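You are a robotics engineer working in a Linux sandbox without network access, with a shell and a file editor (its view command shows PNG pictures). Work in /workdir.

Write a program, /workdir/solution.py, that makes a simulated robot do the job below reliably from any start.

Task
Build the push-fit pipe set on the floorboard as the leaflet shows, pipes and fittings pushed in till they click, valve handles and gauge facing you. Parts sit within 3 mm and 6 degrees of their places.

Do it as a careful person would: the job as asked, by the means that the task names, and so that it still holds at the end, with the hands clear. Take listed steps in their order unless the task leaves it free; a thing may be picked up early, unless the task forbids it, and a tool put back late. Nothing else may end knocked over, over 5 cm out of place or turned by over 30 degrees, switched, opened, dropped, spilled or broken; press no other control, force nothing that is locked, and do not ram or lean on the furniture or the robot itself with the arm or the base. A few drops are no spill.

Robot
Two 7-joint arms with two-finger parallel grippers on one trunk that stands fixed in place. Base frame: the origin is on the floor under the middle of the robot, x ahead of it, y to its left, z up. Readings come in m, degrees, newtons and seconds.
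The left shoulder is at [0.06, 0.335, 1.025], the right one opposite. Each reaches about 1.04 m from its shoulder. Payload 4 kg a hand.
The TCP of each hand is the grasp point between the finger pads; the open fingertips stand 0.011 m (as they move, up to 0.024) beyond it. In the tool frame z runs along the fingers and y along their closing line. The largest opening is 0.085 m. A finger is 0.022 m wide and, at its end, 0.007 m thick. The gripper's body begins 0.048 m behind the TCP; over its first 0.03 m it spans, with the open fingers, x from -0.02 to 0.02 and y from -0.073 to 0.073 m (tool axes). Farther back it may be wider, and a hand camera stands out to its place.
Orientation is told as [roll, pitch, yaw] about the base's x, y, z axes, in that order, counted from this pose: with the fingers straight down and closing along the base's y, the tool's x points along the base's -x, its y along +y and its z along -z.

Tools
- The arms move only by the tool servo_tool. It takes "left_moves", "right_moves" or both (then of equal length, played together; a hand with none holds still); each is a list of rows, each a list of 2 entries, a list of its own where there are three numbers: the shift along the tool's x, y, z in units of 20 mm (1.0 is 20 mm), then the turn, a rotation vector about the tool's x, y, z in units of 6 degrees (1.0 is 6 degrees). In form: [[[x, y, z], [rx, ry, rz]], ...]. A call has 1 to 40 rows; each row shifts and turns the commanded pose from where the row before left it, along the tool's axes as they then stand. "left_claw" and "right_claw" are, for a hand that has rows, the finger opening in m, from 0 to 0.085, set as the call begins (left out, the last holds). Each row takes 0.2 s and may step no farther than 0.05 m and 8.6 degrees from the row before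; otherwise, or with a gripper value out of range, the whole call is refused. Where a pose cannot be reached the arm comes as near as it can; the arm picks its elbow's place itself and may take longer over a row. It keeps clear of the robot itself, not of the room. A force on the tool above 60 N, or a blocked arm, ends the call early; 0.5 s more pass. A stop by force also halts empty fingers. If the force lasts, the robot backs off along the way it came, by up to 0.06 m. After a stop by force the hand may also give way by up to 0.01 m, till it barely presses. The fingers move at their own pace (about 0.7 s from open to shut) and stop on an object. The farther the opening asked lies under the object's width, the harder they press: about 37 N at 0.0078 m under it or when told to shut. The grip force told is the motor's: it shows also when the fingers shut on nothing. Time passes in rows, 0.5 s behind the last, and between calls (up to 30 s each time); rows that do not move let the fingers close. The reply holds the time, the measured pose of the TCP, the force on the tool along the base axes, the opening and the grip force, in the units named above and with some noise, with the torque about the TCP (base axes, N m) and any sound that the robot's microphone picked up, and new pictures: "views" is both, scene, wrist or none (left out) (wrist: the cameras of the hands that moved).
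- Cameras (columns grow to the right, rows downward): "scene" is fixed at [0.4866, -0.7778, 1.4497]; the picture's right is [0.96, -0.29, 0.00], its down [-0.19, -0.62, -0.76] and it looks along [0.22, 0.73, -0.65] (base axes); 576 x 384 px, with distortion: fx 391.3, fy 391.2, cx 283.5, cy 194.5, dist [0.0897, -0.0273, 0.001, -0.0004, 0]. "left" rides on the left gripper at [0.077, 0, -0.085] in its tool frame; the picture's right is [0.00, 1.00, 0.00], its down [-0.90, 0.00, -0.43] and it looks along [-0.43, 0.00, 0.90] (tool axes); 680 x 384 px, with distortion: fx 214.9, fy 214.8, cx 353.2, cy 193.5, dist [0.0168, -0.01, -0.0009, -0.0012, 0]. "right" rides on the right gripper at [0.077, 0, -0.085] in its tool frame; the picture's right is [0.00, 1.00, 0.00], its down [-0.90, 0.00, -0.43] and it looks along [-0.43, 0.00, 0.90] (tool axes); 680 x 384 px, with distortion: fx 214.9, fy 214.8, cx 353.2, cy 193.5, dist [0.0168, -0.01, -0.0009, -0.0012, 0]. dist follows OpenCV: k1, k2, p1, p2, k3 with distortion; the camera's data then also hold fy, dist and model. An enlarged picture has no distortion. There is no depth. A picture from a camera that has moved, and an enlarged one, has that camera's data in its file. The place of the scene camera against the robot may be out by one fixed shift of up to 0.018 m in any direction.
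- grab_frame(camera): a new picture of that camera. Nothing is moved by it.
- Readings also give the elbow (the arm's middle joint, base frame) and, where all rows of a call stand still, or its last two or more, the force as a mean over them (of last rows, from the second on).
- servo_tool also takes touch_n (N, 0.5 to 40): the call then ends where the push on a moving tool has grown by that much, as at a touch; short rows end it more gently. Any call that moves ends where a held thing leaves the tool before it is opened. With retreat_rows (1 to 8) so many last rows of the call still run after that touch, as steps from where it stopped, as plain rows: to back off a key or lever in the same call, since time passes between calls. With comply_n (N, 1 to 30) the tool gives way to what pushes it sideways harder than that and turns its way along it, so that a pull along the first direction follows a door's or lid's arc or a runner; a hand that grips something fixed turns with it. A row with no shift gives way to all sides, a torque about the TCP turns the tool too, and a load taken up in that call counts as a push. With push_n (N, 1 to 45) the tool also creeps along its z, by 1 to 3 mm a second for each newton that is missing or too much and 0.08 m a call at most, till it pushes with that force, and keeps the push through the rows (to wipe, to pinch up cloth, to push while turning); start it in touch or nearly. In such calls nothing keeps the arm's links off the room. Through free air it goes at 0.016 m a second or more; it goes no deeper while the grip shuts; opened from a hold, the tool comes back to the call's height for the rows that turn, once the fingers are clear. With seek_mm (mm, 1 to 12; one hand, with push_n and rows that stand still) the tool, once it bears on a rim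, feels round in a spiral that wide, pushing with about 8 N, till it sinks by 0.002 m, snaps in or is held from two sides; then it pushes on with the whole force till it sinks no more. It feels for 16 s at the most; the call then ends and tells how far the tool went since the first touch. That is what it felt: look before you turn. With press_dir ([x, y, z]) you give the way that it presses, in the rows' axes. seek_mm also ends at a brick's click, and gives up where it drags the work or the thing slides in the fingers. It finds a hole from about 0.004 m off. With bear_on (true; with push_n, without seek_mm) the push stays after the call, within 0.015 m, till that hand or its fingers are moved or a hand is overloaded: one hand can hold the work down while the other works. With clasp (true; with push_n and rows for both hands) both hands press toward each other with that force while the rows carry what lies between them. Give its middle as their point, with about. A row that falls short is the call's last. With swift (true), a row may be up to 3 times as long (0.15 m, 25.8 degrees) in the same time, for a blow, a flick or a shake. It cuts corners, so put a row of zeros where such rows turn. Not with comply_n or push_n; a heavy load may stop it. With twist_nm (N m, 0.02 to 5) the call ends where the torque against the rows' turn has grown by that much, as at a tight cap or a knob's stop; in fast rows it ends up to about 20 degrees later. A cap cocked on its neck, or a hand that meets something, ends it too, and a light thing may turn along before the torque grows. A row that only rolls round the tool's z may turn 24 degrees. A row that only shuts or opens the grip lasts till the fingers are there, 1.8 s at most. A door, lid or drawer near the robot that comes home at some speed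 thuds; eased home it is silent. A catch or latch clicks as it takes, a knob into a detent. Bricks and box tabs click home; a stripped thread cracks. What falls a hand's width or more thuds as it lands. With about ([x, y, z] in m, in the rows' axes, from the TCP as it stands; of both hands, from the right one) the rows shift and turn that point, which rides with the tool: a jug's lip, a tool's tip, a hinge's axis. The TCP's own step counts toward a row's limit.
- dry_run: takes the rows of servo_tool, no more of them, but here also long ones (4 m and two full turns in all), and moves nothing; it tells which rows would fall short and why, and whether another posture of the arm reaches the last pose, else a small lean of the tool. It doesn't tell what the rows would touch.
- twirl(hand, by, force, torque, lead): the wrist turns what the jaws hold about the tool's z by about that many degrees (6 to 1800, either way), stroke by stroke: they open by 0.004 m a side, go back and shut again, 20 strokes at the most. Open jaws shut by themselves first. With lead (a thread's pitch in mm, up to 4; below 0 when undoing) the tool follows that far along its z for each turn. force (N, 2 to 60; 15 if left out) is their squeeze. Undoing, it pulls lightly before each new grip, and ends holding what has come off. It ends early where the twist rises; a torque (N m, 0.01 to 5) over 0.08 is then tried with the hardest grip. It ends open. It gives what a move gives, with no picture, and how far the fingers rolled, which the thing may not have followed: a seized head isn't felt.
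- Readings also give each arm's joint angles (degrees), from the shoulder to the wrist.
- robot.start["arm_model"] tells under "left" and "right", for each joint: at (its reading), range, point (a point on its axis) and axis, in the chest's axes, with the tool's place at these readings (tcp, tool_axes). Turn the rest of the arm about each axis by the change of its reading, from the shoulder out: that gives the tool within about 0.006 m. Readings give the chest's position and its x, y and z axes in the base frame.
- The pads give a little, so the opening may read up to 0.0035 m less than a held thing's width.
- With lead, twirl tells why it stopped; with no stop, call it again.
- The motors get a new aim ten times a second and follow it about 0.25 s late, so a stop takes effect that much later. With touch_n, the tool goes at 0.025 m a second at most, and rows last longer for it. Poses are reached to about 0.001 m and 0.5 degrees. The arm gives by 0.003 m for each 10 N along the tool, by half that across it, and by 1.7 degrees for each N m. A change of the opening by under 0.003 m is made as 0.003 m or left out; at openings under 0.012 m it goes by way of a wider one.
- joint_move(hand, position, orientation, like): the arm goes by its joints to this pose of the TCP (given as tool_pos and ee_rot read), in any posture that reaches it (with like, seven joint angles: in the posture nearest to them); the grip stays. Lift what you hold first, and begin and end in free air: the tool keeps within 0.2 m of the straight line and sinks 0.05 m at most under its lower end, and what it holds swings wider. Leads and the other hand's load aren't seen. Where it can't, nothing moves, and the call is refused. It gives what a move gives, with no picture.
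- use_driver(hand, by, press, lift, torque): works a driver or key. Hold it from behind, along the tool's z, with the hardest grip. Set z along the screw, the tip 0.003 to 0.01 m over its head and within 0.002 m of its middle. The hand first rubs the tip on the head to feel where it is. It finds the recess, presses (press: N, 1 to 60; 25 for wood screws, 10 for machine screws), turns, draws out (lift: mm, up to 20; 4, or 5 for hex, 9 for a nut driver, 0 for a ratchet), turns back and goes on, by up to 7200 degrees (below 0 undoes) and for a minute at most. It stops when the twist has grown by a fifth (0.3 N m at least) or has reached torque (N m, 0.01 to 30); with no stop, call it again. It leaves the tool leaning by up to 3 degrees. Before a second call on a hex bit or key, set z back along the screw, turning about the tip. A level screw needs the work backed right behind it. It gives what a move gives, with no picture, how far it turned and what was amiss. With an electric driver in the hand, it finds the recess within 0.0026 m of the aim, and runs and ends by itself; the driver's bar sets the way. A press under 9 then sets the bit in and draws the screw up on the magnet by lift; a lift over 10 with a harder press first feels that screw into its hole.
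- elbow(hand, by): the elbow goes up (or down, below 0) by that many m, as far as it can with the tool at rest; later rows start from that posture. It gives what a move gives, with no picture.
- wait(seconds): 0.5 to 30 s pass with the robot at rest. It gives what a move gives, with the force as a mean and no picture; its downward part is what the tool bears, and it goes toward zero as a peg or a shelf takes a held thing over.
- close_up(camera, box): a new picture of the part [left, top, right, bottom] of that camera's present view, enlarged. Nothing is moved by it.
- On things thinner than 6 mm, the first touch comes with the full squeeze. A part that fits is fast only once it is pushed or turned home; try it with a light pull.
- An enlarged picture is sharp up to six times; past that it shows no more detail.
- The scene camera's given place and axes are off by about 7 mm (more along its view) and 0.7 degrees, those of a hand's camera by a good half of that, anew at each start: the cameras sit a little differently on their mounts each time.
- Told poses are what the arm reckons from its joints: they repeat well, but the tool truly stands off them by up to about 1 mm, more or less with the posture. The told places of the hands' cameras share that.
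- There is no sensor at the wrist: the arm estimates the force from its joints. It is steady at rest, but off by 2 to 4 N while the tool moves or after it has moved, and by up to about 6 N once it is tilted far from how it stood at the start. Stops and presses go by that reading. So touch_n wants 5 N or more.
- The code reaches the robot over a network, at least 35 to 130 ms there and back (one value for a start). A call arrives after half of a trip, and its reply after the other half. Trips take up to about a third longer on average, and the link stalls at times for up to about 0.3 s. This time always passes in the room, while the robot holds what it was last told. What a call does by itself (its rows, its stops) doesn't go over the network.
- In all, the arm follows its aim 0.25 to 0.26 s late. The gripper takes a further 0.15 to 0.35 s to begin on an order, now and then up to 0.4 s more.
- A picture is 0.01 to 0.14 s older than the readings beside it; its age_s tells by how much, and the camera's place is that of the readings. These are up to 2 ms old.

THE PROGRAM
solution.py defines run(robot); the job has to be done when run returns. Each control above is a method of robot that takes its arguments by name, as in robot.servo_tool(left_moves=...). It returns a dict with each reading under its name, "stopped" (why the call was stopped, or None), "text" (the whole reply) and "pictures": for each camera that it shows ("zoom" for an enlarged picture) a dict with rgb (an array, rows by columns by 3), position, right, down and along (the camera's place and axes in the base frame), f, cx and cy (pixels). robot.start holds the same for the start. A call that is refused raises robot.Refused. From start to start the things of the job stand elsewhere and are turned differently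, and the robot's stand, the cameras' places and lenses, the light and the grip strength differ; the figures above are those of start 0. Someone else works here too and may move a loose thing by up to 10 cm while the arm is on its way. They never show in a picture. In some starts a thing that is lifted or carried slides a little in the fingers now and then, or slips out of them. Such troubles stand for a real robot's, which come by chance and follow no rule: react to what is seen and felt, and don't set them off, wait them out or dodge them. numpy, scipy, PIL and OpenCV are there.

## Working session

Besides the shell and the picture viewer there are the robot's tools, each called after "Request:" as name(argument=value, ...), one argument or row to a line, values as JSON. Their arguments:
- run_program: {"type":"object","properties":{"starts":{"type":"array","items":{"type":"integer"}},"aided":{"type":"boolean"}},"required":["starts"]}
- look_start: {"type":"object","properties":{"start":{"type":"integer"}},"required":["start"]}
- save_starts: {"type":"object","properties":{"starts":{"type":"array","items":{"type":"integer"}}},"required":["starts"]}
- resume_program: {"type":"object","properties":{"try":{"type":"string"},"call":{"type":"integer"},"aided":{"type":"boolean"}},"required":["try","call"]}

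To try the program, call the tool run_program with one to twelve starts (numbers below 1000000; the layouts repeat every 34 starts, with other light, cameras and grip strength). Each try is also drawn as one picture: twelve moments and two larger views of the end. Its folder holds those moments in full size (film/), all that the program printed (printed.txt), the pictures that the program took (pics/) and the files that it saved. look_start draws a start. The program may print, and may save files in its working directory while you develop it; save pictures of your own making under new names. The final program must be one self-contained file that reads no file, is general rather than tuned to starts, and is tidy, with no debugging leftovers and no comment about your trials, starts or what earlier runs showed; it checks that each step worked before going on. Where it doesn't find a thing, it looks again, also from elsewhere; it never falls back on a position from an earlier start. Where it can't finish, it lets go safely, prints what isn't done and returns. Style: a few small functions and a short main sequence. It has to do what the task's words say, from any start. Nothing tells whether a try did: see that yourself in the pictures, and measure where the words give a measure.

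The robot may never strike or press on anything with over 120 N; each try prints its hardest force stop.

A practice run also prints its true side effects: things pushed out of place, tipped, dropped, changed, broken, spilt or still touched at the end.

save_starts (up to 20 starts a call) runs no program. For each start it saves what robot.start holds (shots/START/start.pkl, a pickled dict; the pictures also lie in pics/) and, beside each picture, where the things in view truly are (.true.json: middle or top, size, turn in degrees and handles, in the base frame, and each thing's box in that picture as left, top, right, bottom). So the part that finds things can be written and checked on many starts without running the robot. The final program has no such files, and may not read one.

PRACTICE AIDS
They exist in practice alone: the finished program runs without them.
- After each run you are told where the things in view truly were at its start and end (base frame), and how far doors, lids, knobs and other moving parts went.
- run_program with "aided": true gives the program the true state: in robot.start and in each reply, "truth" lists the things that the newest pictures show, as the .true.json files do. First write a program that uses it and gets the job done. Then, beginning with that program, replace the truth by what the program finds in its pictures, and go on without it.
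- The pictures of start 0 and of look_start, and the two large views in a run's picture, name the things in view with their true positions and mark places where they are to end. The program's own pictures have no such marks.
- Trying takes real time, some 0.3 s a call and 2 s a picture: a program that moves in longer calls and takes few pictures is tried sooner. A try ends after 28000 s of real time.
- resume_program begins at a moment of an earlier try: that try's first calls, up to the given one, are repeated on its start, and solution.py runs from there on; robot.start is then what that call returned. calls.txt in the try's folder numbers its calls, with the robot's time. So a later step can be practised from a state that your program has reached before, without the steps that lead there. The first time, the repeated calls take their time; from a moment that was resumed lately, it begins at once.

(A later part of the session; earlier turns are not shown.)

```bash
cd /workdir && cat src/c_parts.py src/d_vision.py
```

```text
# ---------------------------------------------------------------- the parts and the leaflet

def ring(radius, z):
    return circle(radius, z, radius / 2)[:, :3]


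class Kind:
    """A kind of part, with its measures in mm.

    The pads close on its width, from a wider gape, and reach down to one of the heights grips. In a rack, its foot
    is raised over the bench and sunk under the rack's top. It is let go with drop left to fall.
    Between the pads it may turn about its three axes by some play, in degrees. Its marks
    are spots that tell its two ends apart.
    """

    def __init__(self, name, solids, spots, width, height, grips, raised=0, sunk=0, drop=0,
                 clicks=True, faces=False, play=(0.5, 2, 0.05), marks=()):
        self.name, self.clicks, self.faces, self.play = name, clicks, faces, play
        self.model = Model(solids, spots, 1 + faces, pivot=(0, 0, (grips[0] + height) / 2))
        self.marked = Model(solids, marks)
        self.colour = spots[0][0].replace('white', 'plain')
        self.grips, self.middle = np.array(grips) * MM, UP * height / 2 * MM
        self.width, self.gape, self.height, self.size, self.raised, self.sunk, self.drop = (
            np.array([width, width + 16, height, max(width, height), raised, sunk, drop]) * MM)


def pipe(size, colour, r, bore, length):
    body = Lathe([(0, 0), (r, 0), (r, length), (bore, length), (bore, 3), (0, 3)],
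                 [(r, length - 0.5), (bore, length - 0.8), (r, 35.6), (r, 33.9), (r, 2.8),
                  (r - 1, 0)],
                 [(r, 3, length - 1)])
    spots = [(colour, np.vstack([ring(r - 0.9, z) for z in (length - 0.9, length - 20, 28)])),
             ('plain', ring(r - 3, 1.1))]
    return Kind(f'{size} {colour} pipe', [body], spots, 2 * r, length, [length - 36], 6, 22,
                marks=[('dark', ring(r, 34.75))])


def collar(size, hole, r):
    body = Lathe([(hole + 1.6, 0), (r, 0), (r, 8), (r - 2, 11), (hole, 11), (hole, 2)],
                 [(hole + 0.15, 11), (r - 2, 11), (r, 7.6), (r, 0), (hole, 2.4), (hole + 1.6, 0)],
                 [(r, 0, 8)])
    spots = [('plain', np.r_[ring(hole + 5, 11), ring(hole + 5, 0)])]
    return Kind(f'{size} collar', [body], spots, 2 * r, 11, [1.5], clicks=False)


def insert(size, stem, r):
    body = Lathe([(0, 0), (stem - 1.2, 0), (stem, 2), (stem, 26), (r, 26), (r, 27.2),
                  (r - 0.7, 28.5), (0, 28.5)],
                 [(stem - 1.35, 28.5), (r, 27.2), (r, 26), (stem, 19.7), (stem, 17.8),
                  (stem - 1.2, 0)],
                 [(stem, 2, 26)])
    spots = [('white', np.r_[ring(stem + 0.3, 28.5), ring(stem, 13), ring(2, 0)])]
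    return Kind(f'{size} insert', [body], spots, 2 * r, 28.5, [19.5], 8, 8, 7.5, clicks=False)


def stop_end():
    body = Lathe([(0, 20), (7.8, 20), (7.8, 3.1), (10, 0), (14, 0), (14, 20), (13.1, 20),
                  (13.1, 26), (9, 31), (0, 31)],
                 [(9, 31), (13.1, 26), (14, 20), (14, 4.2), (13.9, 1), (13.9, 0), (10, 0),
                  (7.8, 3.1)],
                 [(13.95, 1, 19), (13.1, 20, 26)])
    spots = [('white', np.r_[ring(5, 31), ring(11, 28.6), ring(14, 12), ring(12, 0)])]
    return Kind('stop end', [body], spots, 28, 31, [4, 13])


def valve(colour):
    body = Lathe([(0, 23), (11.6, 23), (11.6, 3.3), (14, 0), (17.5, 0), (17.5, 24), (15.6, 24),
                  (15.6, 50), (17.5, 50), (17.5, 72), (14, 72), (11.6, 68.3), (11.6, 49), (0, 49)],
                 [(17.4, 72), (14, 72), (11.6, 68.3), (17.5, 70), (17.5, 66.9), (17.3, 50),
                  (17.5, 24), (17.4, 4.1), (17.4, 1.1), (17.3, 0), (14, 0), (11.6, 3.3)],
                 [(17.45, 1, 23), (15.6, 25, 49), (17.45, 51, 71)])
    handle = Lathe([(0, 21), (4.8, 21), (4.8, 51), (0, 51)], [(5, 50.6), (5, 21.4)],
                   [(5.2, 23, 49)], pose((-26.8 * MM, 0, 0)))
    spots = [('plain', np.r_[ring(15.7, 72), ring(17.5, 58), ring(17.5, 14), ring(15.7, 0)]),
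             (colour, np.r_[ring(2, 51), ring(4.8, 44), ring(4.8, 28), ring(2, 21)] - [27, 0, 0])]
    return Kind(f'{colour} valve', [body, handle], spots, 35, 72, [44, 60],
                faces=True, play=(0.5, 2, 4))


def gauge_loop():
    dial = pose((11 * MM, 0, 89 * MM), pitch=-90)
    gauge = Lathe([(0, 0), (21.3, 0), (21.3, 22), (0, 22)], [(21.2, 0), (19.1, 22)],
                  [(21.3, 1, 21)], dial)
    bar = Lathe([(0, 0), (11, 0), (11, 33), (12, 33), (12, 59), (11, 59), (11, 92), (0, 92)],
                [(11.5, 33), (11.5, 59)], [(10.8, 10, 32), (12.1, 33, 59), (10.8, 60, 82)],
                pose((0, 46 * MM, 45 * MM), roll=90))
    legs = [Lathe([(0, 0), (11, 0), (11, 26), (12, 26), (12, 29), (11, 29), (11, 45), (0, 45)],
                  [(12, 29), (11, 1)], [(10.95, 1, 26)], pose((0, y * MM, 0))) for y in (-43, 43)]
    spots = [('copper', [(x, y, 45 + z) for y in (-32, -22, 22, 32)
                         for x, z in ((-11, 0), (-7.8, 7.8), (0, 11), (7.8, 7.8), (11, 0))]),
             ('white', apply(dial, ring(11, 22) * MM) / MM),
             ('dark', apply(dial, ring(11, 0) * MM) / MM)]
    return Kind('gauge loop', [gauge, bar, *legs], spots, 43, 110, [68], 6, 14,
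                faces=True, play=(3, 2, 1))


HOLES = (118, 43, -43, -118)
BOARD_HEIGHT = 58 * MM
BOARD = Model([Block((-48, -168, -58), (48, 168, -12)),
               Block((-40, -165, -58), (40, 165, 0),
                     [[(40 * s, -165, 0), (40 * s, 165, 0)] for s in (-1, 1)]
                     + [[(-40, 165 * s, 0), (40, 165 * s, 0)] for s in (-1, 1)],
                     [(0, y, 0, r) for y, r in zip(HOLES, (9.5, 13, 13, 9.5))]
                     + [(x, y, 1, 4) for x in (-27, 27) for y in (-154, 154)])])
LEAFLET_ROOM = Model([Block((180, -260, -58), (185, 210, 30)),
                      Block((210, -260, 30), (215, 210, 130)),
                      Block((240, -260, 130), (245, 210, 240))])

PIPES = (pipe('thin', 'red', 7.5, 5.65, 88), pipe('wide', 'red', 11, 8.75, 112),
         pipe('wide', 'blue', 11, 8.75, 112), pipe('thin', 'blue', 7.5, 5.65, 88))
COLLARS = collar('thin', 8.05, 20.5), collar('wide', 11.55, 24)
INSERTS = insert('thin', 5.35, 7.3), insert('wide', 8.5, 10.8)
STOP_END, VALVES, LOOP = stop_end(), (valve('red'), valve('blue')), gauge_loop()

Step = namedtuple('Step', 'kind seat depth host')


def leaflet():
    """The steps in their order, all in the board's frame.

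    Each has a part, its seat, how deep that lies under the mouth that it enters, and what shows
    of the parts that take it.
    """
    def step(kind, y, depth, hosts):
        mouth = max((host.seat[2, 3] + host.kind.height for host in hosts), default=0)
        solids = [solid for host in hosts for solid in host.kind.model.solids_at(host.seat)]
        shown = max((host.seat[2, 3] + host.depth + 0.012 * (host.kind in PIPES)
                     for host in hosts), default=0)
        host = Model(solids, pivot=(0, y, mouth / MM), low=shown) if hosts else BOARD
        return Step(kind, pose((0, y * MM, mouth - depth * MM)), depth * MM, host)

    pipes = [step(kind, y, 34, []) for kind, y in zip(PIPES, HOLES)]
    sizes = list(zip((0, 1, 1, 0), HOLES, pipes))
    collars = [step(COLLARS[i], y, below.kind.height / MM - 34, [below]) for i, y, below in sizes]
    inserts = [step(INSERTS[i], y, 26, [below]) for i, y, below in sizes]
    stop_ends = [step(STOP_END, HOLES[i], 19.5, [inserts[i]]) for i in (0, 3)]
    valves = [step(kind, HOLES[i], 23, [inserts[i]]) for i, kind in zip((1, 2), VALVES)]
    return pipes + collars + inserts + stop_ends + valves + [step(LOOP, 0, 21.5, valves)]


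# ---------------------------------------------------------------- seeing

HUES = {'wood': (0, 0), 'plain': (-0.11, -0.22), 'red': (0.65, -0.16), 'blue': (-0.48, -0.66),
        'copper': (0.27, 0.09)}

Match = namedtuple('Match', 'score T')


def best_of(matches):
    return max(matches, key=lambda match: match.score)


class View:
    """An undistorted picture with the pose of its camera.

    Screens are what stands in its way, the hand first, each a pose and some boxes. Colours are
    judged against the tones of the bench's wood.
    """
    WAYS = 8

    def __init__(self, picture, camera, screens=(), wood=None):
        self.rgb, self.camera, self.screens = picture['rgb'], camera, screens
        self.f, self.centre = picture['f'], np.array([picture['cx'], picture['cy']])
        self.eye, self.size = camera[:3, 3], np.array(self.rgb.shape[1::-1])
        red, green, blue = cv2.split(np.log(self.rgb.astype(np.float32) + 20))
        self.tones = cv2.GaussianBlur(
            cv2.merge([(red + green + blue) / 3, red - green, green - blue]), (0, 0), 0.8)
        self.wood = np.median(self.tones, axis=(0, 1)) if wood is None else wood

    def shrunk(self, scale):
        rgb = cv2.resize(self.rgb, None, fx=scale, fy=scale, interpolation=cv2.INTER_AREA)
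        cx, cy = (self.centre + 0.5) * scale - 0.5
        picture = dict(rgb=rgb, f=self.f * scale, cx=cx, cy=cy)
        return View(picture, self.camera, self.screens, self.wood)

    def project(self, points):
        q = apply(inv(self.camera), points)
        return q[..., :2] / np.maximum(q[..., 2:], 0.01) * self.f + self.centre

    def ground(self, pixels, z):
        """Where the rays through these pixels meet the height z."""
        flat = (np.asarray(pixels) - self.centre) / self.f
        rays = np.concatenate([flat, np.ones_like(flat[..., :1])], -1) @ self.camera[:3, :3].T
        return self.eye + rays * (z - self.eye[2]) / np.minimum(rays[..., 2:], -1e-3)

    def sees(self, points):
        pixels = self.project(points)
        seen = ((pixels > 3) & (pixels < self.size - 4)).all(-1)
        for T, boxes in self.screens:
            eye, P = apply(inv(T), self.eye), apply(inv(T), points)
            sides = (boxes - eye) / (P - eye + 1e-12)[:, None, None]
            enter, leave = sides.min(2).max(2), sides.max(2).min(2)
            seen &= ~((enter < leave) & (enter > 0) & (enter < 0.99)).any(1)
        return seen

    @cached_property
    def colours(self):
        """For each colour, the pixels that have it."""
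        light, *hue = np.moveaxis(self.tones - self.wood, -1, 0)
        nearest = np.argmin([np.hypot(hue[0] - a, hue[1] - b) for a, b in HUES.values()], axis=0)
        masks = {name: nearest == i for i, name in enumerate(HUES)}
        return {**masks, 'white': masks['plain'] & (light > -0.4), 'dark': light < -0.4}

    def likeness(self, colour, shapes):
        """How like the colour each pixel is; 0 on the fingers and on these shapes of points."""
        hue = np.float32(HUES[colour])
        like = np.maximum(1 - norm(self.tones[..., 1:] - self.wood[1:] - hue, axis=-1) / norm(hue), 0)
        tool, boxes = self.screens[0]
        fingers = [apply(tool, list(product(*box.T))) for box in boxes if box[0, 2] > -0.07]
        for points in shapes + fingers:
            cv2.fillConvexPoly(like, cv2.convexHull(self.project(points).astype(np.int32)), 0)
        return like

    def tint(self, model, T):
        """The share of the model's spots that have their colour; 0 if too few are in sight."""
        shares = []
        for colour, spots in model.spots:
            points = apply(T, spots[model.shows(spots, apply(inv(T), self.eye))])
            u, v = np.round(self.project(points[self.sees(points)])).astype(int).T
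            if len(u) >= 3:
                shares.append(self.colours[colour][v, u].mean())
        return min(shares) if len(shares) >= model.needs else 0

    def patches(self, colour, z, gap):
        """Middle and heading of each patch of the colour, taken to be at the height z."""
        scale = self.f / (self.eye[2] - z)
        mask = cv2.medianBlur(self.colours[colour].astype(np.uint8), 3)
        joined = cv2.dilate(mask, np.ones((int(gap * scale) + 1,) * 2, np.uint8))
        labels = cv2.connectedComponents(joined)[1] * mask
        areas = np.bincount(labels.ravel())[1:] / scale ** 2
        for label in np.flatnonzero((areas > 100 * MM ** 2) & (areas < 6000 * MM ** 2)) + 1:
            points = self.ground(np.argwhere(labels == label)[:, ::-1], z)
            yield points.mean(0), heading(np.linalg.eigh(np.cov(points.T))[1][:, -1])

    @cached_property
    def slopes(self):
        gx, gy = (cv2.Sobel(self.tones, -1, i, 1 - i, scale=1 / 8) for i in (1, 0))
        return cv2.merge([(gx * gx).sum(2), (gx * gy).sum(2), (gy * gy).sum(2)])

    @staticmethod
    def contrast(slopes, nx, ny):
        """Strength of the edge that has this normal, less what runs across it."""
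        xx, xy, yy = np.moveaxis(slopes, -1, 0)
        along = np.maximum(xx * nx * nx + 2 * xy * nx * ny + yy * ny * ny, 0)
        return np.maximum(np.sqrt(along) - 1.5 * np.sqrt(np.maximum(xx + yy - along, 0)), 0)

    @cached_property
    def edge_maps(self):
        maps = []
        for a in np.arange(self.WAYS) * np.pi / self.WAYS:
            g = self.contrast(self.slopes, float(np.cos(a)), float(np.sin(a)))
            g = cv2.dilate(g * g / (g * g + 0.02 ** 2), np.ones((3, 3), np.uint8))
            maps.append(cv2.GaussianBlur(g, (0, 0), 1.0))
        return np.array(maps)

    def outline(self, model, T):
        """The model's edge points in sight at the pose T, and their directions, in its frame.

        They are thinned where the picture crowds them.
        """
        eye = apply(inv(T), self.eye)
        points, ways = model.edges(eye)
        rays = points - eye
        share = (norm(np.cross(ways, unit(rays)), axis=1) * self.sees(apply(T, points))
                 * np.minimum(1, 0.6 * MM * self.f / norm(rays, axis=1)))
        kept = np.diff(np.floor(np.cumsum(share)), prepend=0) > 0
        return points[kept], ways[kept]

    def trace(self, outline, T):
        """Pixels and normals of an outline."""
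        points, ways = outline
        pixels = self.project(apply(T, points))
        way = unit(self.project(apply(T, points + 0.1 * MM * ways)) - pixels)
        return pixels, way[:, ::-1] * [1, -1]

    def nearest_edges(self, pixels, normals, reach):
        """How far along each normal the likeliest edge lies, and how sure that edge is."""
        s = np.arange(-reach - 1.0, reach + 1.5)
        grid = (pixels[:, None] + s[:, None] * normals[:, None]).astype(np.float32)
        g = self.contrast(cv2.remap(self.slopes, grid, None, cv2.INTER_LINEAR),
                          normals[:, :1], normals[:, 1:])
        before, at, after = g[:, :-2], g[:, 1:-1], g[:, 2:]
        sure = (at > before) * (at >= after) * at ** 2 / (at ** 2 + 0.012 ** 2)
        offsets = s[1:-1] + (after - before) / np.maximum(4 * at - 2 * before - 2 * after, 1e-9)
        best = np.arange(len(g)), (sure * at ** 0.25 * np.exp(-(s[1:-1] / reach) ** 2)).argmax(1)
        return np.clip(offsets[best], -reach, reach), sure[best]


def slide(view, model, T, reach, count=1):
    """The level shifts of the pose, within reach, at which the model's edges match best."""
    outline = view.outline(model, T)
    if len(outline[0]) < 12:
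        return [Match(0.0, T)]
    pixels, normals = view.trace(outline, T)
    middle = apply(T, outline[0].mean(0))
    r = int(np.clip(reach * view.f / norm(middle - view.eye), 1, 350))
    ways = np.round(np.arctan2(normals[:, 1], normals[:, 0]) / np.pi * view.WAYS).astype(int)
    votes = np.zeros((2 * r + 1, 2 * r + 1), np.float32)
    for (u, v), way in zip(np.round(pixels).astype(int), ways % view.WAYS):
        patch = view.edge_maps[way, max(v - r, 0):v + r + 1, max(u - r, 0):u + r + 1]
        top, left = max(r - v, 0), max(r - u, 0)
        votes[top:top + patch.shape[0], left:left + patch.shape[1]] += patch
    matches = []
    for _ in range(count):
        _, most, _, where = cv2.minMaxLoc(votes)
        cv2.circle(votes, where, 8, 0, -1)
        there = view.ground(view.project(middle) + where - r, middle[2])
        matches.append(Match(most / len(pixels), shifted(T, there - middle)))
    return matches


def fit(views, model, T, give, near=None, reaches=(5, 3, 2, 2)):
    """Draws the pose onto the pictures' edges; the score is the share of the edges that match.

    give tells how far the pose may well be from near (or from T), in mm along its three axes
    and in degrees about them.
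    """
    near = T if near is None else near
    axes = np.kron(np.eye(2), near[:3, :3])
    stiff = axes / np.r_[np.array(give[:3]) * MM, np.radians(give[3:])] ** 2 @ axes.T
    for reach in reaches:
        outlines = [(view, view.outline(model, T)) for view in views]
        outlines = [(view, outline) for view, outline in outlines if len(outline[0]) >= 12]
        if not outlines:
            return Match(0.0, T)
        for _ in range(3):
            pivot = apply(T, model.pivot)
            pulls = [edge_pulls(view, outline, T, pivot, reach) for view, outline in outlines]
            J, offsets, sure = map(np.concatenate, zip(*pulls))
            w = sure / (1 + (3 * offsets / reach) ** 2) / reach ** 2
            off = np.r_[pivot - apply(near, model.pivot), turn_between(near, T)]
            step = np.linalg.solve(J.T * w @ J + stiff, J.T * w @ offsets - stiff @ off)
            T = shifted(turned(T, step[3:], pivot), step[:3])
    return Match(float(np.mean(sure * np.exp(-(offsets / 1.5) ** 4))), T)


def edge_pulls(view, outline, T, pivot, reach):
    """For each point of an outline: how it moves with the pose, its miss, and how sure that is."""
    pixels, normals = view.trace(outline, T)
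    points = apply(T, outline[0])
    q = apply(inv(view.camera), points)
    pull = np.c_[normals, -(normals * q[:, :2]).sum(1) / q[:, 2]] * view.f / q[:, 2:]
    pull = pull @ view.camera[:3, :3].T
    return np.c_[pull, np.cross(points - pivot, pull)], *view.nearest_edges(pixels, normals, reach)


def locate(view, model, guesses, reach, give):
    """The best match of the model within reach of any of these poses; the first is the likeliest."""
    starts = [slide(view, model, T, reach)[0] for T in guesses]
    starts[1:] = sorted(starts[1:], key=lambda start: -start.score)[:3]
    return best_of(fit([view], model, start.T, give, guesses[0]) for start in starts)


def wiggle(views, model, match, give, near=None):
    """The best fit from the match, also when turned a little about each axis that gives."""
    for axis, degrees in zip(np.eye(3), give[3:]):
        turns = [match.T[:3, :3] @ axis * np.radians(k * degrees) for k in (-2, -1, 1, 2)]
        starts = [turned(match.T, turn, apply(match.T, model.pivot)) for turn in turns]
        if degrees > 1:
            match = best_of([match] + [fit(views, model, T, give, near) for T in starts])
    return match


def camera_mount(pictures, opening):
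    """The camera's true pose in the tool frame, from a picture and close-ups of the open pads."""
    pads, tool = pad_edges(opening), leaning((0, 0, 0))
    wide, *close = [View(picture, tool @ NOMINAL_MOUNT) for picture in pictures]
    give = (10, 10, 10, 0.6, 0.6, 0.6)
    guesses = [shifted(tool, UP * dz * MM) for dz in sorted(range(-16, 17, 2), key=abs)]
    score, T = fit(close, pads, locate(wide, pads, guesses, 0.014, give).T, give, tool, (4, 3, 2, 2, 2))
    return Match(score, inv(T) @ tool @ NOMINAL_MOUNT)
```

```bash
cd /workdir && cat src/d_wfind.py src/e_arm.py src/f_bench.py
```

```text
# ---------------------------------------------------------------- finding parts

Thing = namedtuple('Thing', 'kind T score')


def middle_of(thing):
    return apply(thing.T, thing.kind.middle)


def skin_of(thing):
    return apply(thing.T, thing.kind.model.skin)


def at_rest(kind, sideways):
    """How a fit may move a part whose tilt is known."""
    return sideways, sideways, 1.5, 0.02, 0.02, kind.play[2]


def overlap(a, b):
    return norm((middle_of(a) - middle_of(b))[:2]) < 0.4 * (a.kind.width + b.kind.width)


def same(a, b):
    return a.kind is b.kind and overlap(a, b)


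def sift(things, rivals):
    """The things that are likely and have no likelier rival, the surest first."""
    kept = []
    for thing in sorted(things, key=lambda thing: -thing.score):
        if thing.score > 0.4 and not any(rivals(thing, other) for other in kept):
            kept.append(thing)
    return kept


def facing(views, kind, T):
    """The pose, turned about its axis so that the part's colours are where they should be."""
    return max((T @ pose(yaw=yaw) for yaw in range(0, 360, 12)),
               key=lambda T: sum(view.tint(kind.model, T) for view in views))


def overturned(kind, T):
    return T @ pose(2 * kind.middle, roll=180)


def standing_guesses(view, kind, foot):
    """Poses at which a part of this kind may stand upright in the view."""
    if kind is LOOP:
        return [pose((*middle[:2], foot), yaw=along + side) for side in (-90, 90)
                for middle, along in view.patches('copper', foot + 0.045, 0.03)]
    lid = kind.model.but(low=kind.height - 5.5 * MM)
    under = pose(view.ground(view.size / 2, foot + kind.height) - UP * kind.height)
    guesses = [T for score, T in slide(view, lid, under, 1, count=8) if score > 0.3]
    return [facing([view], kind, T) for T in guesses] if kind.faces else guesses


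def blots(views, kind, known, grid):
    """Points of the grid, likeliest first, where the kind's colour shows on no known shape."""
    blur = np.sqrt(kind.width * kind.height) / norm(grid[1, 0, 0] - grid[0, 0, 0]) / 3
    total, count = 0, 0
    for view in views:
        pixels = view.project(grid)
        u, v = np.moveaxis(np.clip(np.round(pixels), 0, view.size - 1).astype(int), -1, 0)
        inside = ((pixels > 0) & (pixels < view.size)).all(-1)
        like = view.likeness(kind.colour, known)[v, u]
        blot = cv2.GaussianBlur(like, (0, 0), blur) - cv2.GaussianBlur(like, (0, 0), 3 * blur)
        total, count = total + blot * inside, count + inside
    strength, points = (total / np.maximum(count, 2)).ravel(), grid.reshape(-1, 3)
    while strength.max() > 0.04:
        best = strength.argmax()
        yield points[best], strength[best]
        strength[norm(points[:, :2] - points[best, :2], axis=1) < 0.01 + kind.size / 2] = 0


def attitudes(kind):
    """Turns that cover the ways in which a part may come to rest, the upright ones first."""
    pitches = (0, 30, -30, 60, -60, 85, -85, 105, -105) if kind is LOOP else (12, 30, 50, 70, 90)
    return [pose(), pose(pitch=180)] + [pose(pitch=pitch, yaw=yaw)
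                                        for pitch in pitches for yaw in range(0, 360, 12)]


def judged(views, kind, match):
    """The match as a thing, trusted less where it is mostly hidden or has the wrong colours."""
    tint = max(view.tint(kind.model, match.T) for view in views)
    shown = min(view.sees(apply(match.T, kind.model.skin)).mean() for view in views)
    return Thing(kind, match.T, match.score * min(1, tint / 0.7) * min(1, shown / 0.5))


def fluted(view, T):
    """How much the upper rim of a valve waves in and out twelve times, as its foot's rim does."""
    rim = circle(VALVES[0].width / 2, VALVES[0].height)
    offsets, sure = view.nearest_edges(*view.trace((rim[:, :3], rim[:, 3:]), T), 3)
    return abs(np.mean(sure * offsets * np.exp(12j * np.arctan2(rim[:, 1], rim[:, 0]))))


def examine(views, kind, middle):
    """The likeliest pose, of any tilt, of a part that the views show near this point."""
    coarse = [view.shrunk(min(1, 60 / kind.size * norm(view.eye - middle) / view.f))
              for view in views]
    solids = kind.model.solids[:1] if kind in VALVES else kind.model.solids
    body = kind.model.but(solids=solids, spots=kind.model.spots[:1], needs=1)
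    give = (10, 10, 10, 15, 15, 15 if kind.faces else 0.05)

    def refined(T):
        ray = unit(apply(T, kind.middle) - views[0].eye)
        T = max((shifted(T, ray * depth * MM) for depth in range(-30, 31, 5)),
                key=lambda T: slide(coarse[1], body, T, 0)[0].score)
        T = fit(coarse, body, T, give, reaches=(4, 3, 2)).T
        T = facing(views, kind, T) if kind in VALVES else T
        return judged(views, kind, fit(views, kind.model, T, give))

    starts = [slide(coarse[0], body, shifted(R, middle - apply(R, kind.middle)), kind.size / 2)[0]
              for R in attitudes(kind)]
    starts[2:] = sorted(starts[2:], key=lambda start:
                        -start.score * (1 + min(coarse[0].tint(body, start.T), 0.7)))[:15]
    thing = best_of(refined(start.T) for start in starts)
    flips = [fit(views, kind.model, overturned(kind, thing.T) @ pose(UP * along * MM), give)
             for along in (-2, 0, 2)]
    thing = max([thing] + [judged(views, kind, flip) for flip in flips], key=lambda thing:
                thing.score + 0.03 * thing.T[2, 2]
                + 0.25 * sum(view.tint(kind.marked, thing.T) for view in views))
    if kind in VALVES and tilt(thing.T) < 45 and min(fluted(view, thing.T) for view in views) > 0.2:
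        return thing._replace(T=overturned(kind, thing.T))
    return thing


# ---------------------------------------------------------------- an arm

STILL = [[0, 0, 0], [0, 0, 0]]


def rows_between(A, B, step):
    """The rows that take the tool straight from one pose to another."""
    poses = way(A, B, step)
    moves = [inv(before) @ after for before, after in zip(poses, poses[1:])]
    return [[(D[:3, 3] / 0.02).tolist(), (np.degrees(turn_between(np.eye(4), D)) / 6).tolist()]
            for D in moves]


class Arm:
    """One arm with its hand and camera.

    held is the thing in the hand, in the tool frame; parted is where the last one left the
    hand; balked are the poses at which the arm has had trouble.
    """

    def __init__(self, robot, side):
        start = robot.start
        self.robot, self.side, self.outward = robot, side, 1 if side == 'left' else -1
        self.shoulder = (np.array(start['arm_model'][side]['point'][1]) @ start['chest axes']
                         + start['chest position'])
        self.lens, self.mount = start['pictures'][side], NOMINAL_MOUNT
        self.screens, self.wood = [], None
        self.held, self.parted, self.clicked, self.balked = None, None, False, []
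        self.read(start)

    def read(self, reply):
        side = self.side
        self.tool = pose(reply[f'{side}_tool_pos'], *reply[f'{side}_ee_rot']) @ FINGERS_DOWN
        self.opening, self.joints = reply[f'{side}_grip_width'], reply[f'{side}_joint angles']
        self.stopped = reply['stopped']
        self.clicked |= 'snap' in reply['text']

    def call(self, control, **arguments):
        try:
            return getattr(self.robot, control)(**arguments)
        except self.robot.Refused as refusal:
            raise Trouble(f'{control} was refused: {refusal}') from refusal

    def balk(self, goal, why):
        self.balked.append(goal)
        raise Trouble(f'the {self.side} hand {why}')

    @property
    def part(self):
        """The pose of the held part in the base frame."""
        return self.tool @ self.held.T

    @property
    def wound_up(self):
        return min(self.joints[1], self.joints[5]) < 5 or max(np.abs(self.joints[::2])) > 90

    def unwind(self):
        """Takes the plain posture, with the elbow up, where the tool stands."""
        turn = Rotation.from_matrix((self.tool @ FINGERS_DOWN)[:3, :3])
        with tolerated():
            self.read(self.call('joint_move', hand=self.side, position=self.tool[:3, 3].tolist(),
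                                orientation=turn.as_euler('xyz', degrees=True).tolist(),
                                like=[0, 20, 0, 95, 0, 40, 0]))

    def servo(self, rows, claw=None, **how):
        if claw is not None:
            how[f'{self.side}_claw'] = float(np.clip(claw, 0, WIDEST))
        self.read(self.call('servo_tool', **{f'{self.side}_moves': rows}, **how))
        if self.held and (self.opening < self.held.kind.width - 8 * MM
                          or 'left the tool' in str(self.stopped)):
            name, self.parted, self.held = self.held.kind.name, self.tool[:3, 3], None
            raise Trouble(f'the {name} slipped out of the fingers')

    def move(self, goal, step=0.035, **how):
        """Goes straight to the pose, through free air."""
        rows = rows_between(self.tool, goal, step) + [STILL] * 2
        for i in range(0, len(rows), 40):
            self.servo(rows[i:i + 40], **how)
            if self.stopped:
                self.balk(goal, f'was stopped: {self.stopped}')
        if norm(self.tool[:3, 3] - goal[:3, 3]) > 0.01 or angle_between(self.tool, goal) > 6:
            self.balk(goal, f'does not reach {np.round(goal[:3, 3], 2)}')

    def rise(self, by):
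        self.move(shifted(self.tool, UP * by), step=0.02)

    def feel(self, goal):
        """Goes slowly towards the pose till it touches something: how far it stays short."""
        self.servo(rows_between(self.tool, goal, 0.005)[:40], touch_n=8)
        return norm(self.tool[:3, 3] - goal[:3, 3])

    def press(self, *forces):
        """Presses straight down, giving way sideways, with one force after the other.

        It eases off at a click or after the last.
        """
        down = (-self.tool[2, :3]).tolist()
        for force in forces:
            if not self.clicked:
                self.servo([STILL] * 10, push_n=force, comply_n=3, press_dir=down)
        self.servo([STILL] * 5, push_n=1, comply_n=2, press_dir=down)

    def set_fingers(self, opening):
        if self.held:
            self.parted, self.held = self.tool[:3, 3], None
        self.servo([STILL], claw=opening)

    def picture(self, point, size):
        """An enlarged picture round the point that is so many m high."""
        q = apply(inv(self.tool @ self.mount), point)
        full, f = np.array(self.lens['rgb'].shape[1::-1]), self.lens['f']
        half = full / 2 * np.clip(f * size / q[2] / full[1], 1 / 6, 1)
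        middle = np.clip(q[:2] / q[2] * f + (self.lens['cx'], self.lens['cy']), half, full - half)
        box = np.round(np.r_[middle - half, middle + half]).astype(int).tolist()
        return self.call('close_up', camera=self.side, box=box)['pictures']['zoom']

    def look(self, point, size):
        screens = [(self.tool, hand_boxes(self.opening)), *self.screens]
        return View(self.picture(point, size), self.tool @ self.mount, screens, self.wood)

    def wake(self):
        """Brings the camera on top, over the bench, and finds how it sits on the hand."""
        goal = leaning((0.6, 0.3 * self.outward, max(self.tool[2, 3], 1.0)))
        joints = self.robot.start['arm_model'][self.side]
        wound = joints['at'][-1] * np.dot(joints['axis'][-1], joints['tool_axes'][2])
        roll = (heading(goal[:3, 0] @ self.tool[:3, :3]) + wound + 180) % 360 - 180 - wound
        self.servo([[[0, 0, 0], [0, 0, roll / 6 / 16]]] * 16, claw=WIDEST)
        for back in (0, 0.03, -0.03):
            self.move(shifted(goal, (-back, 0, 0)))
            pictures = [self.picture(apply(self.tool, (0, y, -0.006)), size)
                        for y, size in ((0, 1), (-0.04, 0.046), (0.04, 0.046))]
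            score, mount = camera_mount(pictures, self.opening)
            if score > 0.5:
                self.mount = mount
                return
        raise Trouble(f'the {self.side} camera does not show its own fingers')


# ---------------------------------------------------------------- the bench

OVERHEAD = 0.33  # the camera's height over the bench when it looks for parts
EITHER_SIDE = (-0.03, 0.06), (-0.09, -0.06)
DEPTH = 0.18  # how far the bench is free behind the board's middle


def find_board(arms):
    """The pose of the board's top, from the whole pictures of both hands."""
    for shift in ((0, 0, 0), (0.03, 0, 0.06), (-0.05, 0, -0.03)):
        views = []
        for arm in arms:
            arm.move(shifted(arm.tool, shift))
            views.append(arm.look(apply(arm.tool @ arm.mount, UP), 9))
        x, y, height = views[0].eye
        starts = [slide(views[0], BOARD, pose((x + 0.1, y, height - depth), yaw=yaw), 1)[0]
                  for depth in np.geomspace(0.22, 0.48, 24) for yaw in range(-12, 13, 3)]
        score, T = best_of(fit(views, BOARD, start.T, (20, 20, 20, 0.01, 0.01, 5))
                           for start in sorted(starts, key=lambda start: -start.score)[:4])
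        if score > 0.4:
            return T
    raise Trouble('the floorboard is not in sight')


def cells(points):
    """The places of these points on a map of the room that has a cell for each square cm."""
    return tuple(np.clip(np.round(points[:, :2] / 0.01).astype(int) + (0, 100), 0, 199).T)


class Bench:
    """What is known of the board, of the parts built on it and of the loose parts.

    Parts of the upset kinds may have fallen over.
    """

    def __init__(self, arms, steps):
        self.arms, self.steps, self.board = arms, steps, find_board(arms)
        self.built, self.loose, self.racks, self.upset = [], [], [], set()
        views = self.tour((0, 0))
        self.board = fit(views, BOARD, self.board, (5, 5, 5, 0.01, 0.01, 1)).T
        for view in views:
            self.notice(view)
        self.racks = [rack for kinds in (PIPES, INSERTS, (LOOP,)) for rack in self.racks_of(kinds)]
        for arm in arms:
            arm.screens = [(self.board, BOARD.solids[1].core)]
            arm.screens += [(np.eye(4), rack.core) for rack in self.racks]

    @property
    def top(self):
        return self.board[2, 3] - BOARD_HEIGHT

    @property
    def wanted(self):
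        return [step.kind for step in self.steps[len(self.built):]]

    @property
    def build(self):
        """The board with the parts on it, as one model in the base frame."""
        parts = [solid for thing in self.built for solid in thing.kind.model.solids_at(thing.T)]
        return Model(BOARD.solids_at(self.board) + parts)

    def racks_of(self, kinds):
        """The box that encloses the rack of these kinds, if they have been seen."""
        count = sum(kind in kinds for kind in self.wanted)
        things = [thing for thing in self.loose if thing.kind in kinds][:count]
        feet = [(thing.T @ solid.at)[:3, 3] for thing in things
                for solid in thing.kind.model.solids if solid.at[2, 3] == 0]
        if feet:
            low, high = np.min(feet, axis=0) - 0.0185, np.max(feet, axis=0) + 0.0185
            low[2], high[2] = self.top, self.top + kinds[0].raised + kinds[0].sunk
            yield Block(low / MM, high / MM)

    def obstacles(self, but=None):
        loose = [skin_of(thing) for thing in self.loose if not (but and same(thing, but))]
        return np.vstack([self.build.skin, apply(self.board, LEAFLET_ROOM.skin),
                          *(rack.skin for rack in self.racks), *loose])

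    def hop(self, arm, goal, **how):
        """Takes the hand up, across over all that is in between, and down to the pose."""
        points, relief = self.obstacles(), np.full((200, 200), self.top)
        np.maximum.at(relief, cells(points), points[:, 2])
        relief = cv2.dilate(relief, np.ones((9, 9), np.uint8))
        load = np.vstack([hand_points(arm.opening)] + ([skin_of(arm.held)] if arm.held else []))
        height = 0.018 + max((relief[cells(apply(T, load))] - load @ T[2, :3]).max()
                             for T in way(arm.tool, goal, 0.02))
        if height > arm.tool[2, 3] + 0.005:
            arm.rise(height - arm.tool[2, 3])
        if height > goal[2, 3] + 0.005:
            arm.move(shifted(goal, UP * (height - goal[2, 3])), **how)
        arm.move(goal, **how)

    def park(self, arm):
        goal = leaning((0.6, 0.42 * arm.outward, self.top + 0.32))
        if norm(arm.tool[:3, 3] - goal[:3, 3]) > 0.02 or angle_between(arm.tool, goal) > 10:
            self.hop(arm, goal)
            if arm.wound_up:
                arm.unwind()

    def travel(self, arm, goal, **how):
        """Gets the other arm out of the way and takes this one to the pose."""
        self.park(next(other for other in self.arms if other is not arm))
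        self.hop(arm, goal, **how)

    def overlook(self, point, offset=(-0.06, 0), size=0.3):
        """A view of the point, from high above a place that is so far off it."""
        arm = min(self.arms, key=lambda arm: norm(arm.shoulder - point))
        if arm.wound_up:
            self.park(arm)
        x, y = point[:2] + offset
        eye = np.clip(x, *self.board[0, 3] + (-0.2, 0.06)), y, self.top + OVERHEAD
        tool = leaning((0, 0, 0))
        self.travel(arm, shifted(tool, eye - apply(tool, arm.mount[:3, 3])), claw=WIDEST)
        view = arm.look(point, size)
        arm.wood = view.wood
        return view

    def tour(self, offset):
        """Views of the whole bench on both sides of the board."""
        middle = np.r_[self.board[:2, 3] + offset, self.top]
        return [self.overlook(middle + (x, y * arm.outward, 0), (-0.08, 0)) for arm in self.arms
                for x, y in ((-0.06, 0.42), (0.1, 0.42), (0.1, 0.2), (-0.06, 0.2))]

    def standing(self, view, kind):
        """The loose parts of this kind that stand in the view."""
        model, build = kind.model.but(low=kind.sunk), self.build
        for guess in standing_guesses(view, kind, self.top + kind.raised):
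            crown = apply(guess, ring(kind.width / 2, kind.height))
            if (guess[0, 3] < self.board[0, 3] + DEPTH and view.tint(model, guess) > 0.2
                    and build.shows(crown, view.eye).mean() > 0.7):
                reach = 0.012 if kind is LOOP else 0.004
                score, T = locate(view, model, [guess], reach, at_rest(kind, 20))
                yield Thing(kind, T, score * min(1, view.tint(model, T) / 0.7))

    def notice(self, view):
        """Brings the list of loose parts up to date: those of them that the view shows."""
        def top(thing):
            return apply(thing.T, UP * thing.kind.height)

        def faded(thing):
            in_sight = view.sees(np.array([middle_of(thing), top(thing)])).all()
            return thing._replace(score=thing.score * (0.85 if in_sight else 1))

        seen = [thing for kind in dict.fromkeys(self.wanted) for thing in self.standing(view, kind)]
        seen = sift(seen, lambda a, b: norm(view.project(top(a)) - view.project(top(b))) < 8)
        self.loose = sift(seen + [faded(thing) for thing in self.loose], overlap)
        return [thing for thing in seen if any(same(thing, other) for other in self.loose)]

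    def forget(self, thing):
        self.loose = [other for other in self.loose if not same(thing, other)]

    def study(self, kind, point):
        """The loose part of this kind, if any, that two close looks show at this point."""
        views = [self.overlook(point, offset, 0.1 + 0.8 * kind.size) for offset in EITHER_SIDE]
        thing = examine(views, kind, point)
        built = any(norm(middle_of(other) - middle_of(thing)) < 0.008 for other in self.built)
        if thing.score > 0.5 and not built:
            self.forget(thing)
            self.loose.append(thing)
            yield thing

    def comb(self, kind, views, near):
        """The parts of this kind that are found where the views show its colour."""
        axes = np.arange(-0.21, DEPTH, 0.004), np.arange(-0.62, 0.62, 0.004), np.r_[-52:40:7] * MM
        grid = apply(self.board, np.stack(np.meshgrid(*axes, indexing='ij'), -1))
        known = [apply(self.board, LEAFLET_ROOM.skin), *map(skin_of, self.loose + self.built)]
        likely = sorted(islice(blots(views, kind, known, grid), 15),
                        key=lambda blot: (0.15 + norm((blot[0] - near)[:2])) / blot[1])
        for point, _ in likely[:5]:
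            yield from self.study(kind, point)

    def hunt(self, kind, point):
        """The parts of this kind, fallen over or not, that have newly come near this point."""
        point = np.r_[point[:2], self.top]
        yield from self.comb(kind, [self.overlook(point, side, 0.4) for side in EITHER_SIDE], point)

    def search(self, kind, near):
        """Looks ever wider for loose parts of this kind, by choice those near this point."""
        def ranked(things):
            return sorted((thing for thing in things if thing.kind is kind), key=lambda thing:
                          0.3 * norm(middle_of(thing) - near) - min(thing.score, 0.7))

        for arm in self.arms:
            point, arm.parted = arm.parted, None
            if point is not None:
                yield from self.hunt(kind, point)
        for offset in (None, (0, 0), (0.04, 0.07), (-0.04, -0.07)):
            views = self.tour(offset) if offset else []
            for view in views:
                self.notice(view)
            for known in ranked(self.loose):
                for thing in ranked(self.notice(self.overlook(known.T[:3, 3]))):
                    if kind in self.upset:
                        yield from self.study(kind, middle_of(thing))
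                    if kind not in self.upset or (kind.sunk and thing.score > 0.6):
                        yield thing
                self.forget(known)
                yield from self.hunt(kind, middle_of(known))
            if views:
                yield from self.comb(kind, views, near)
```

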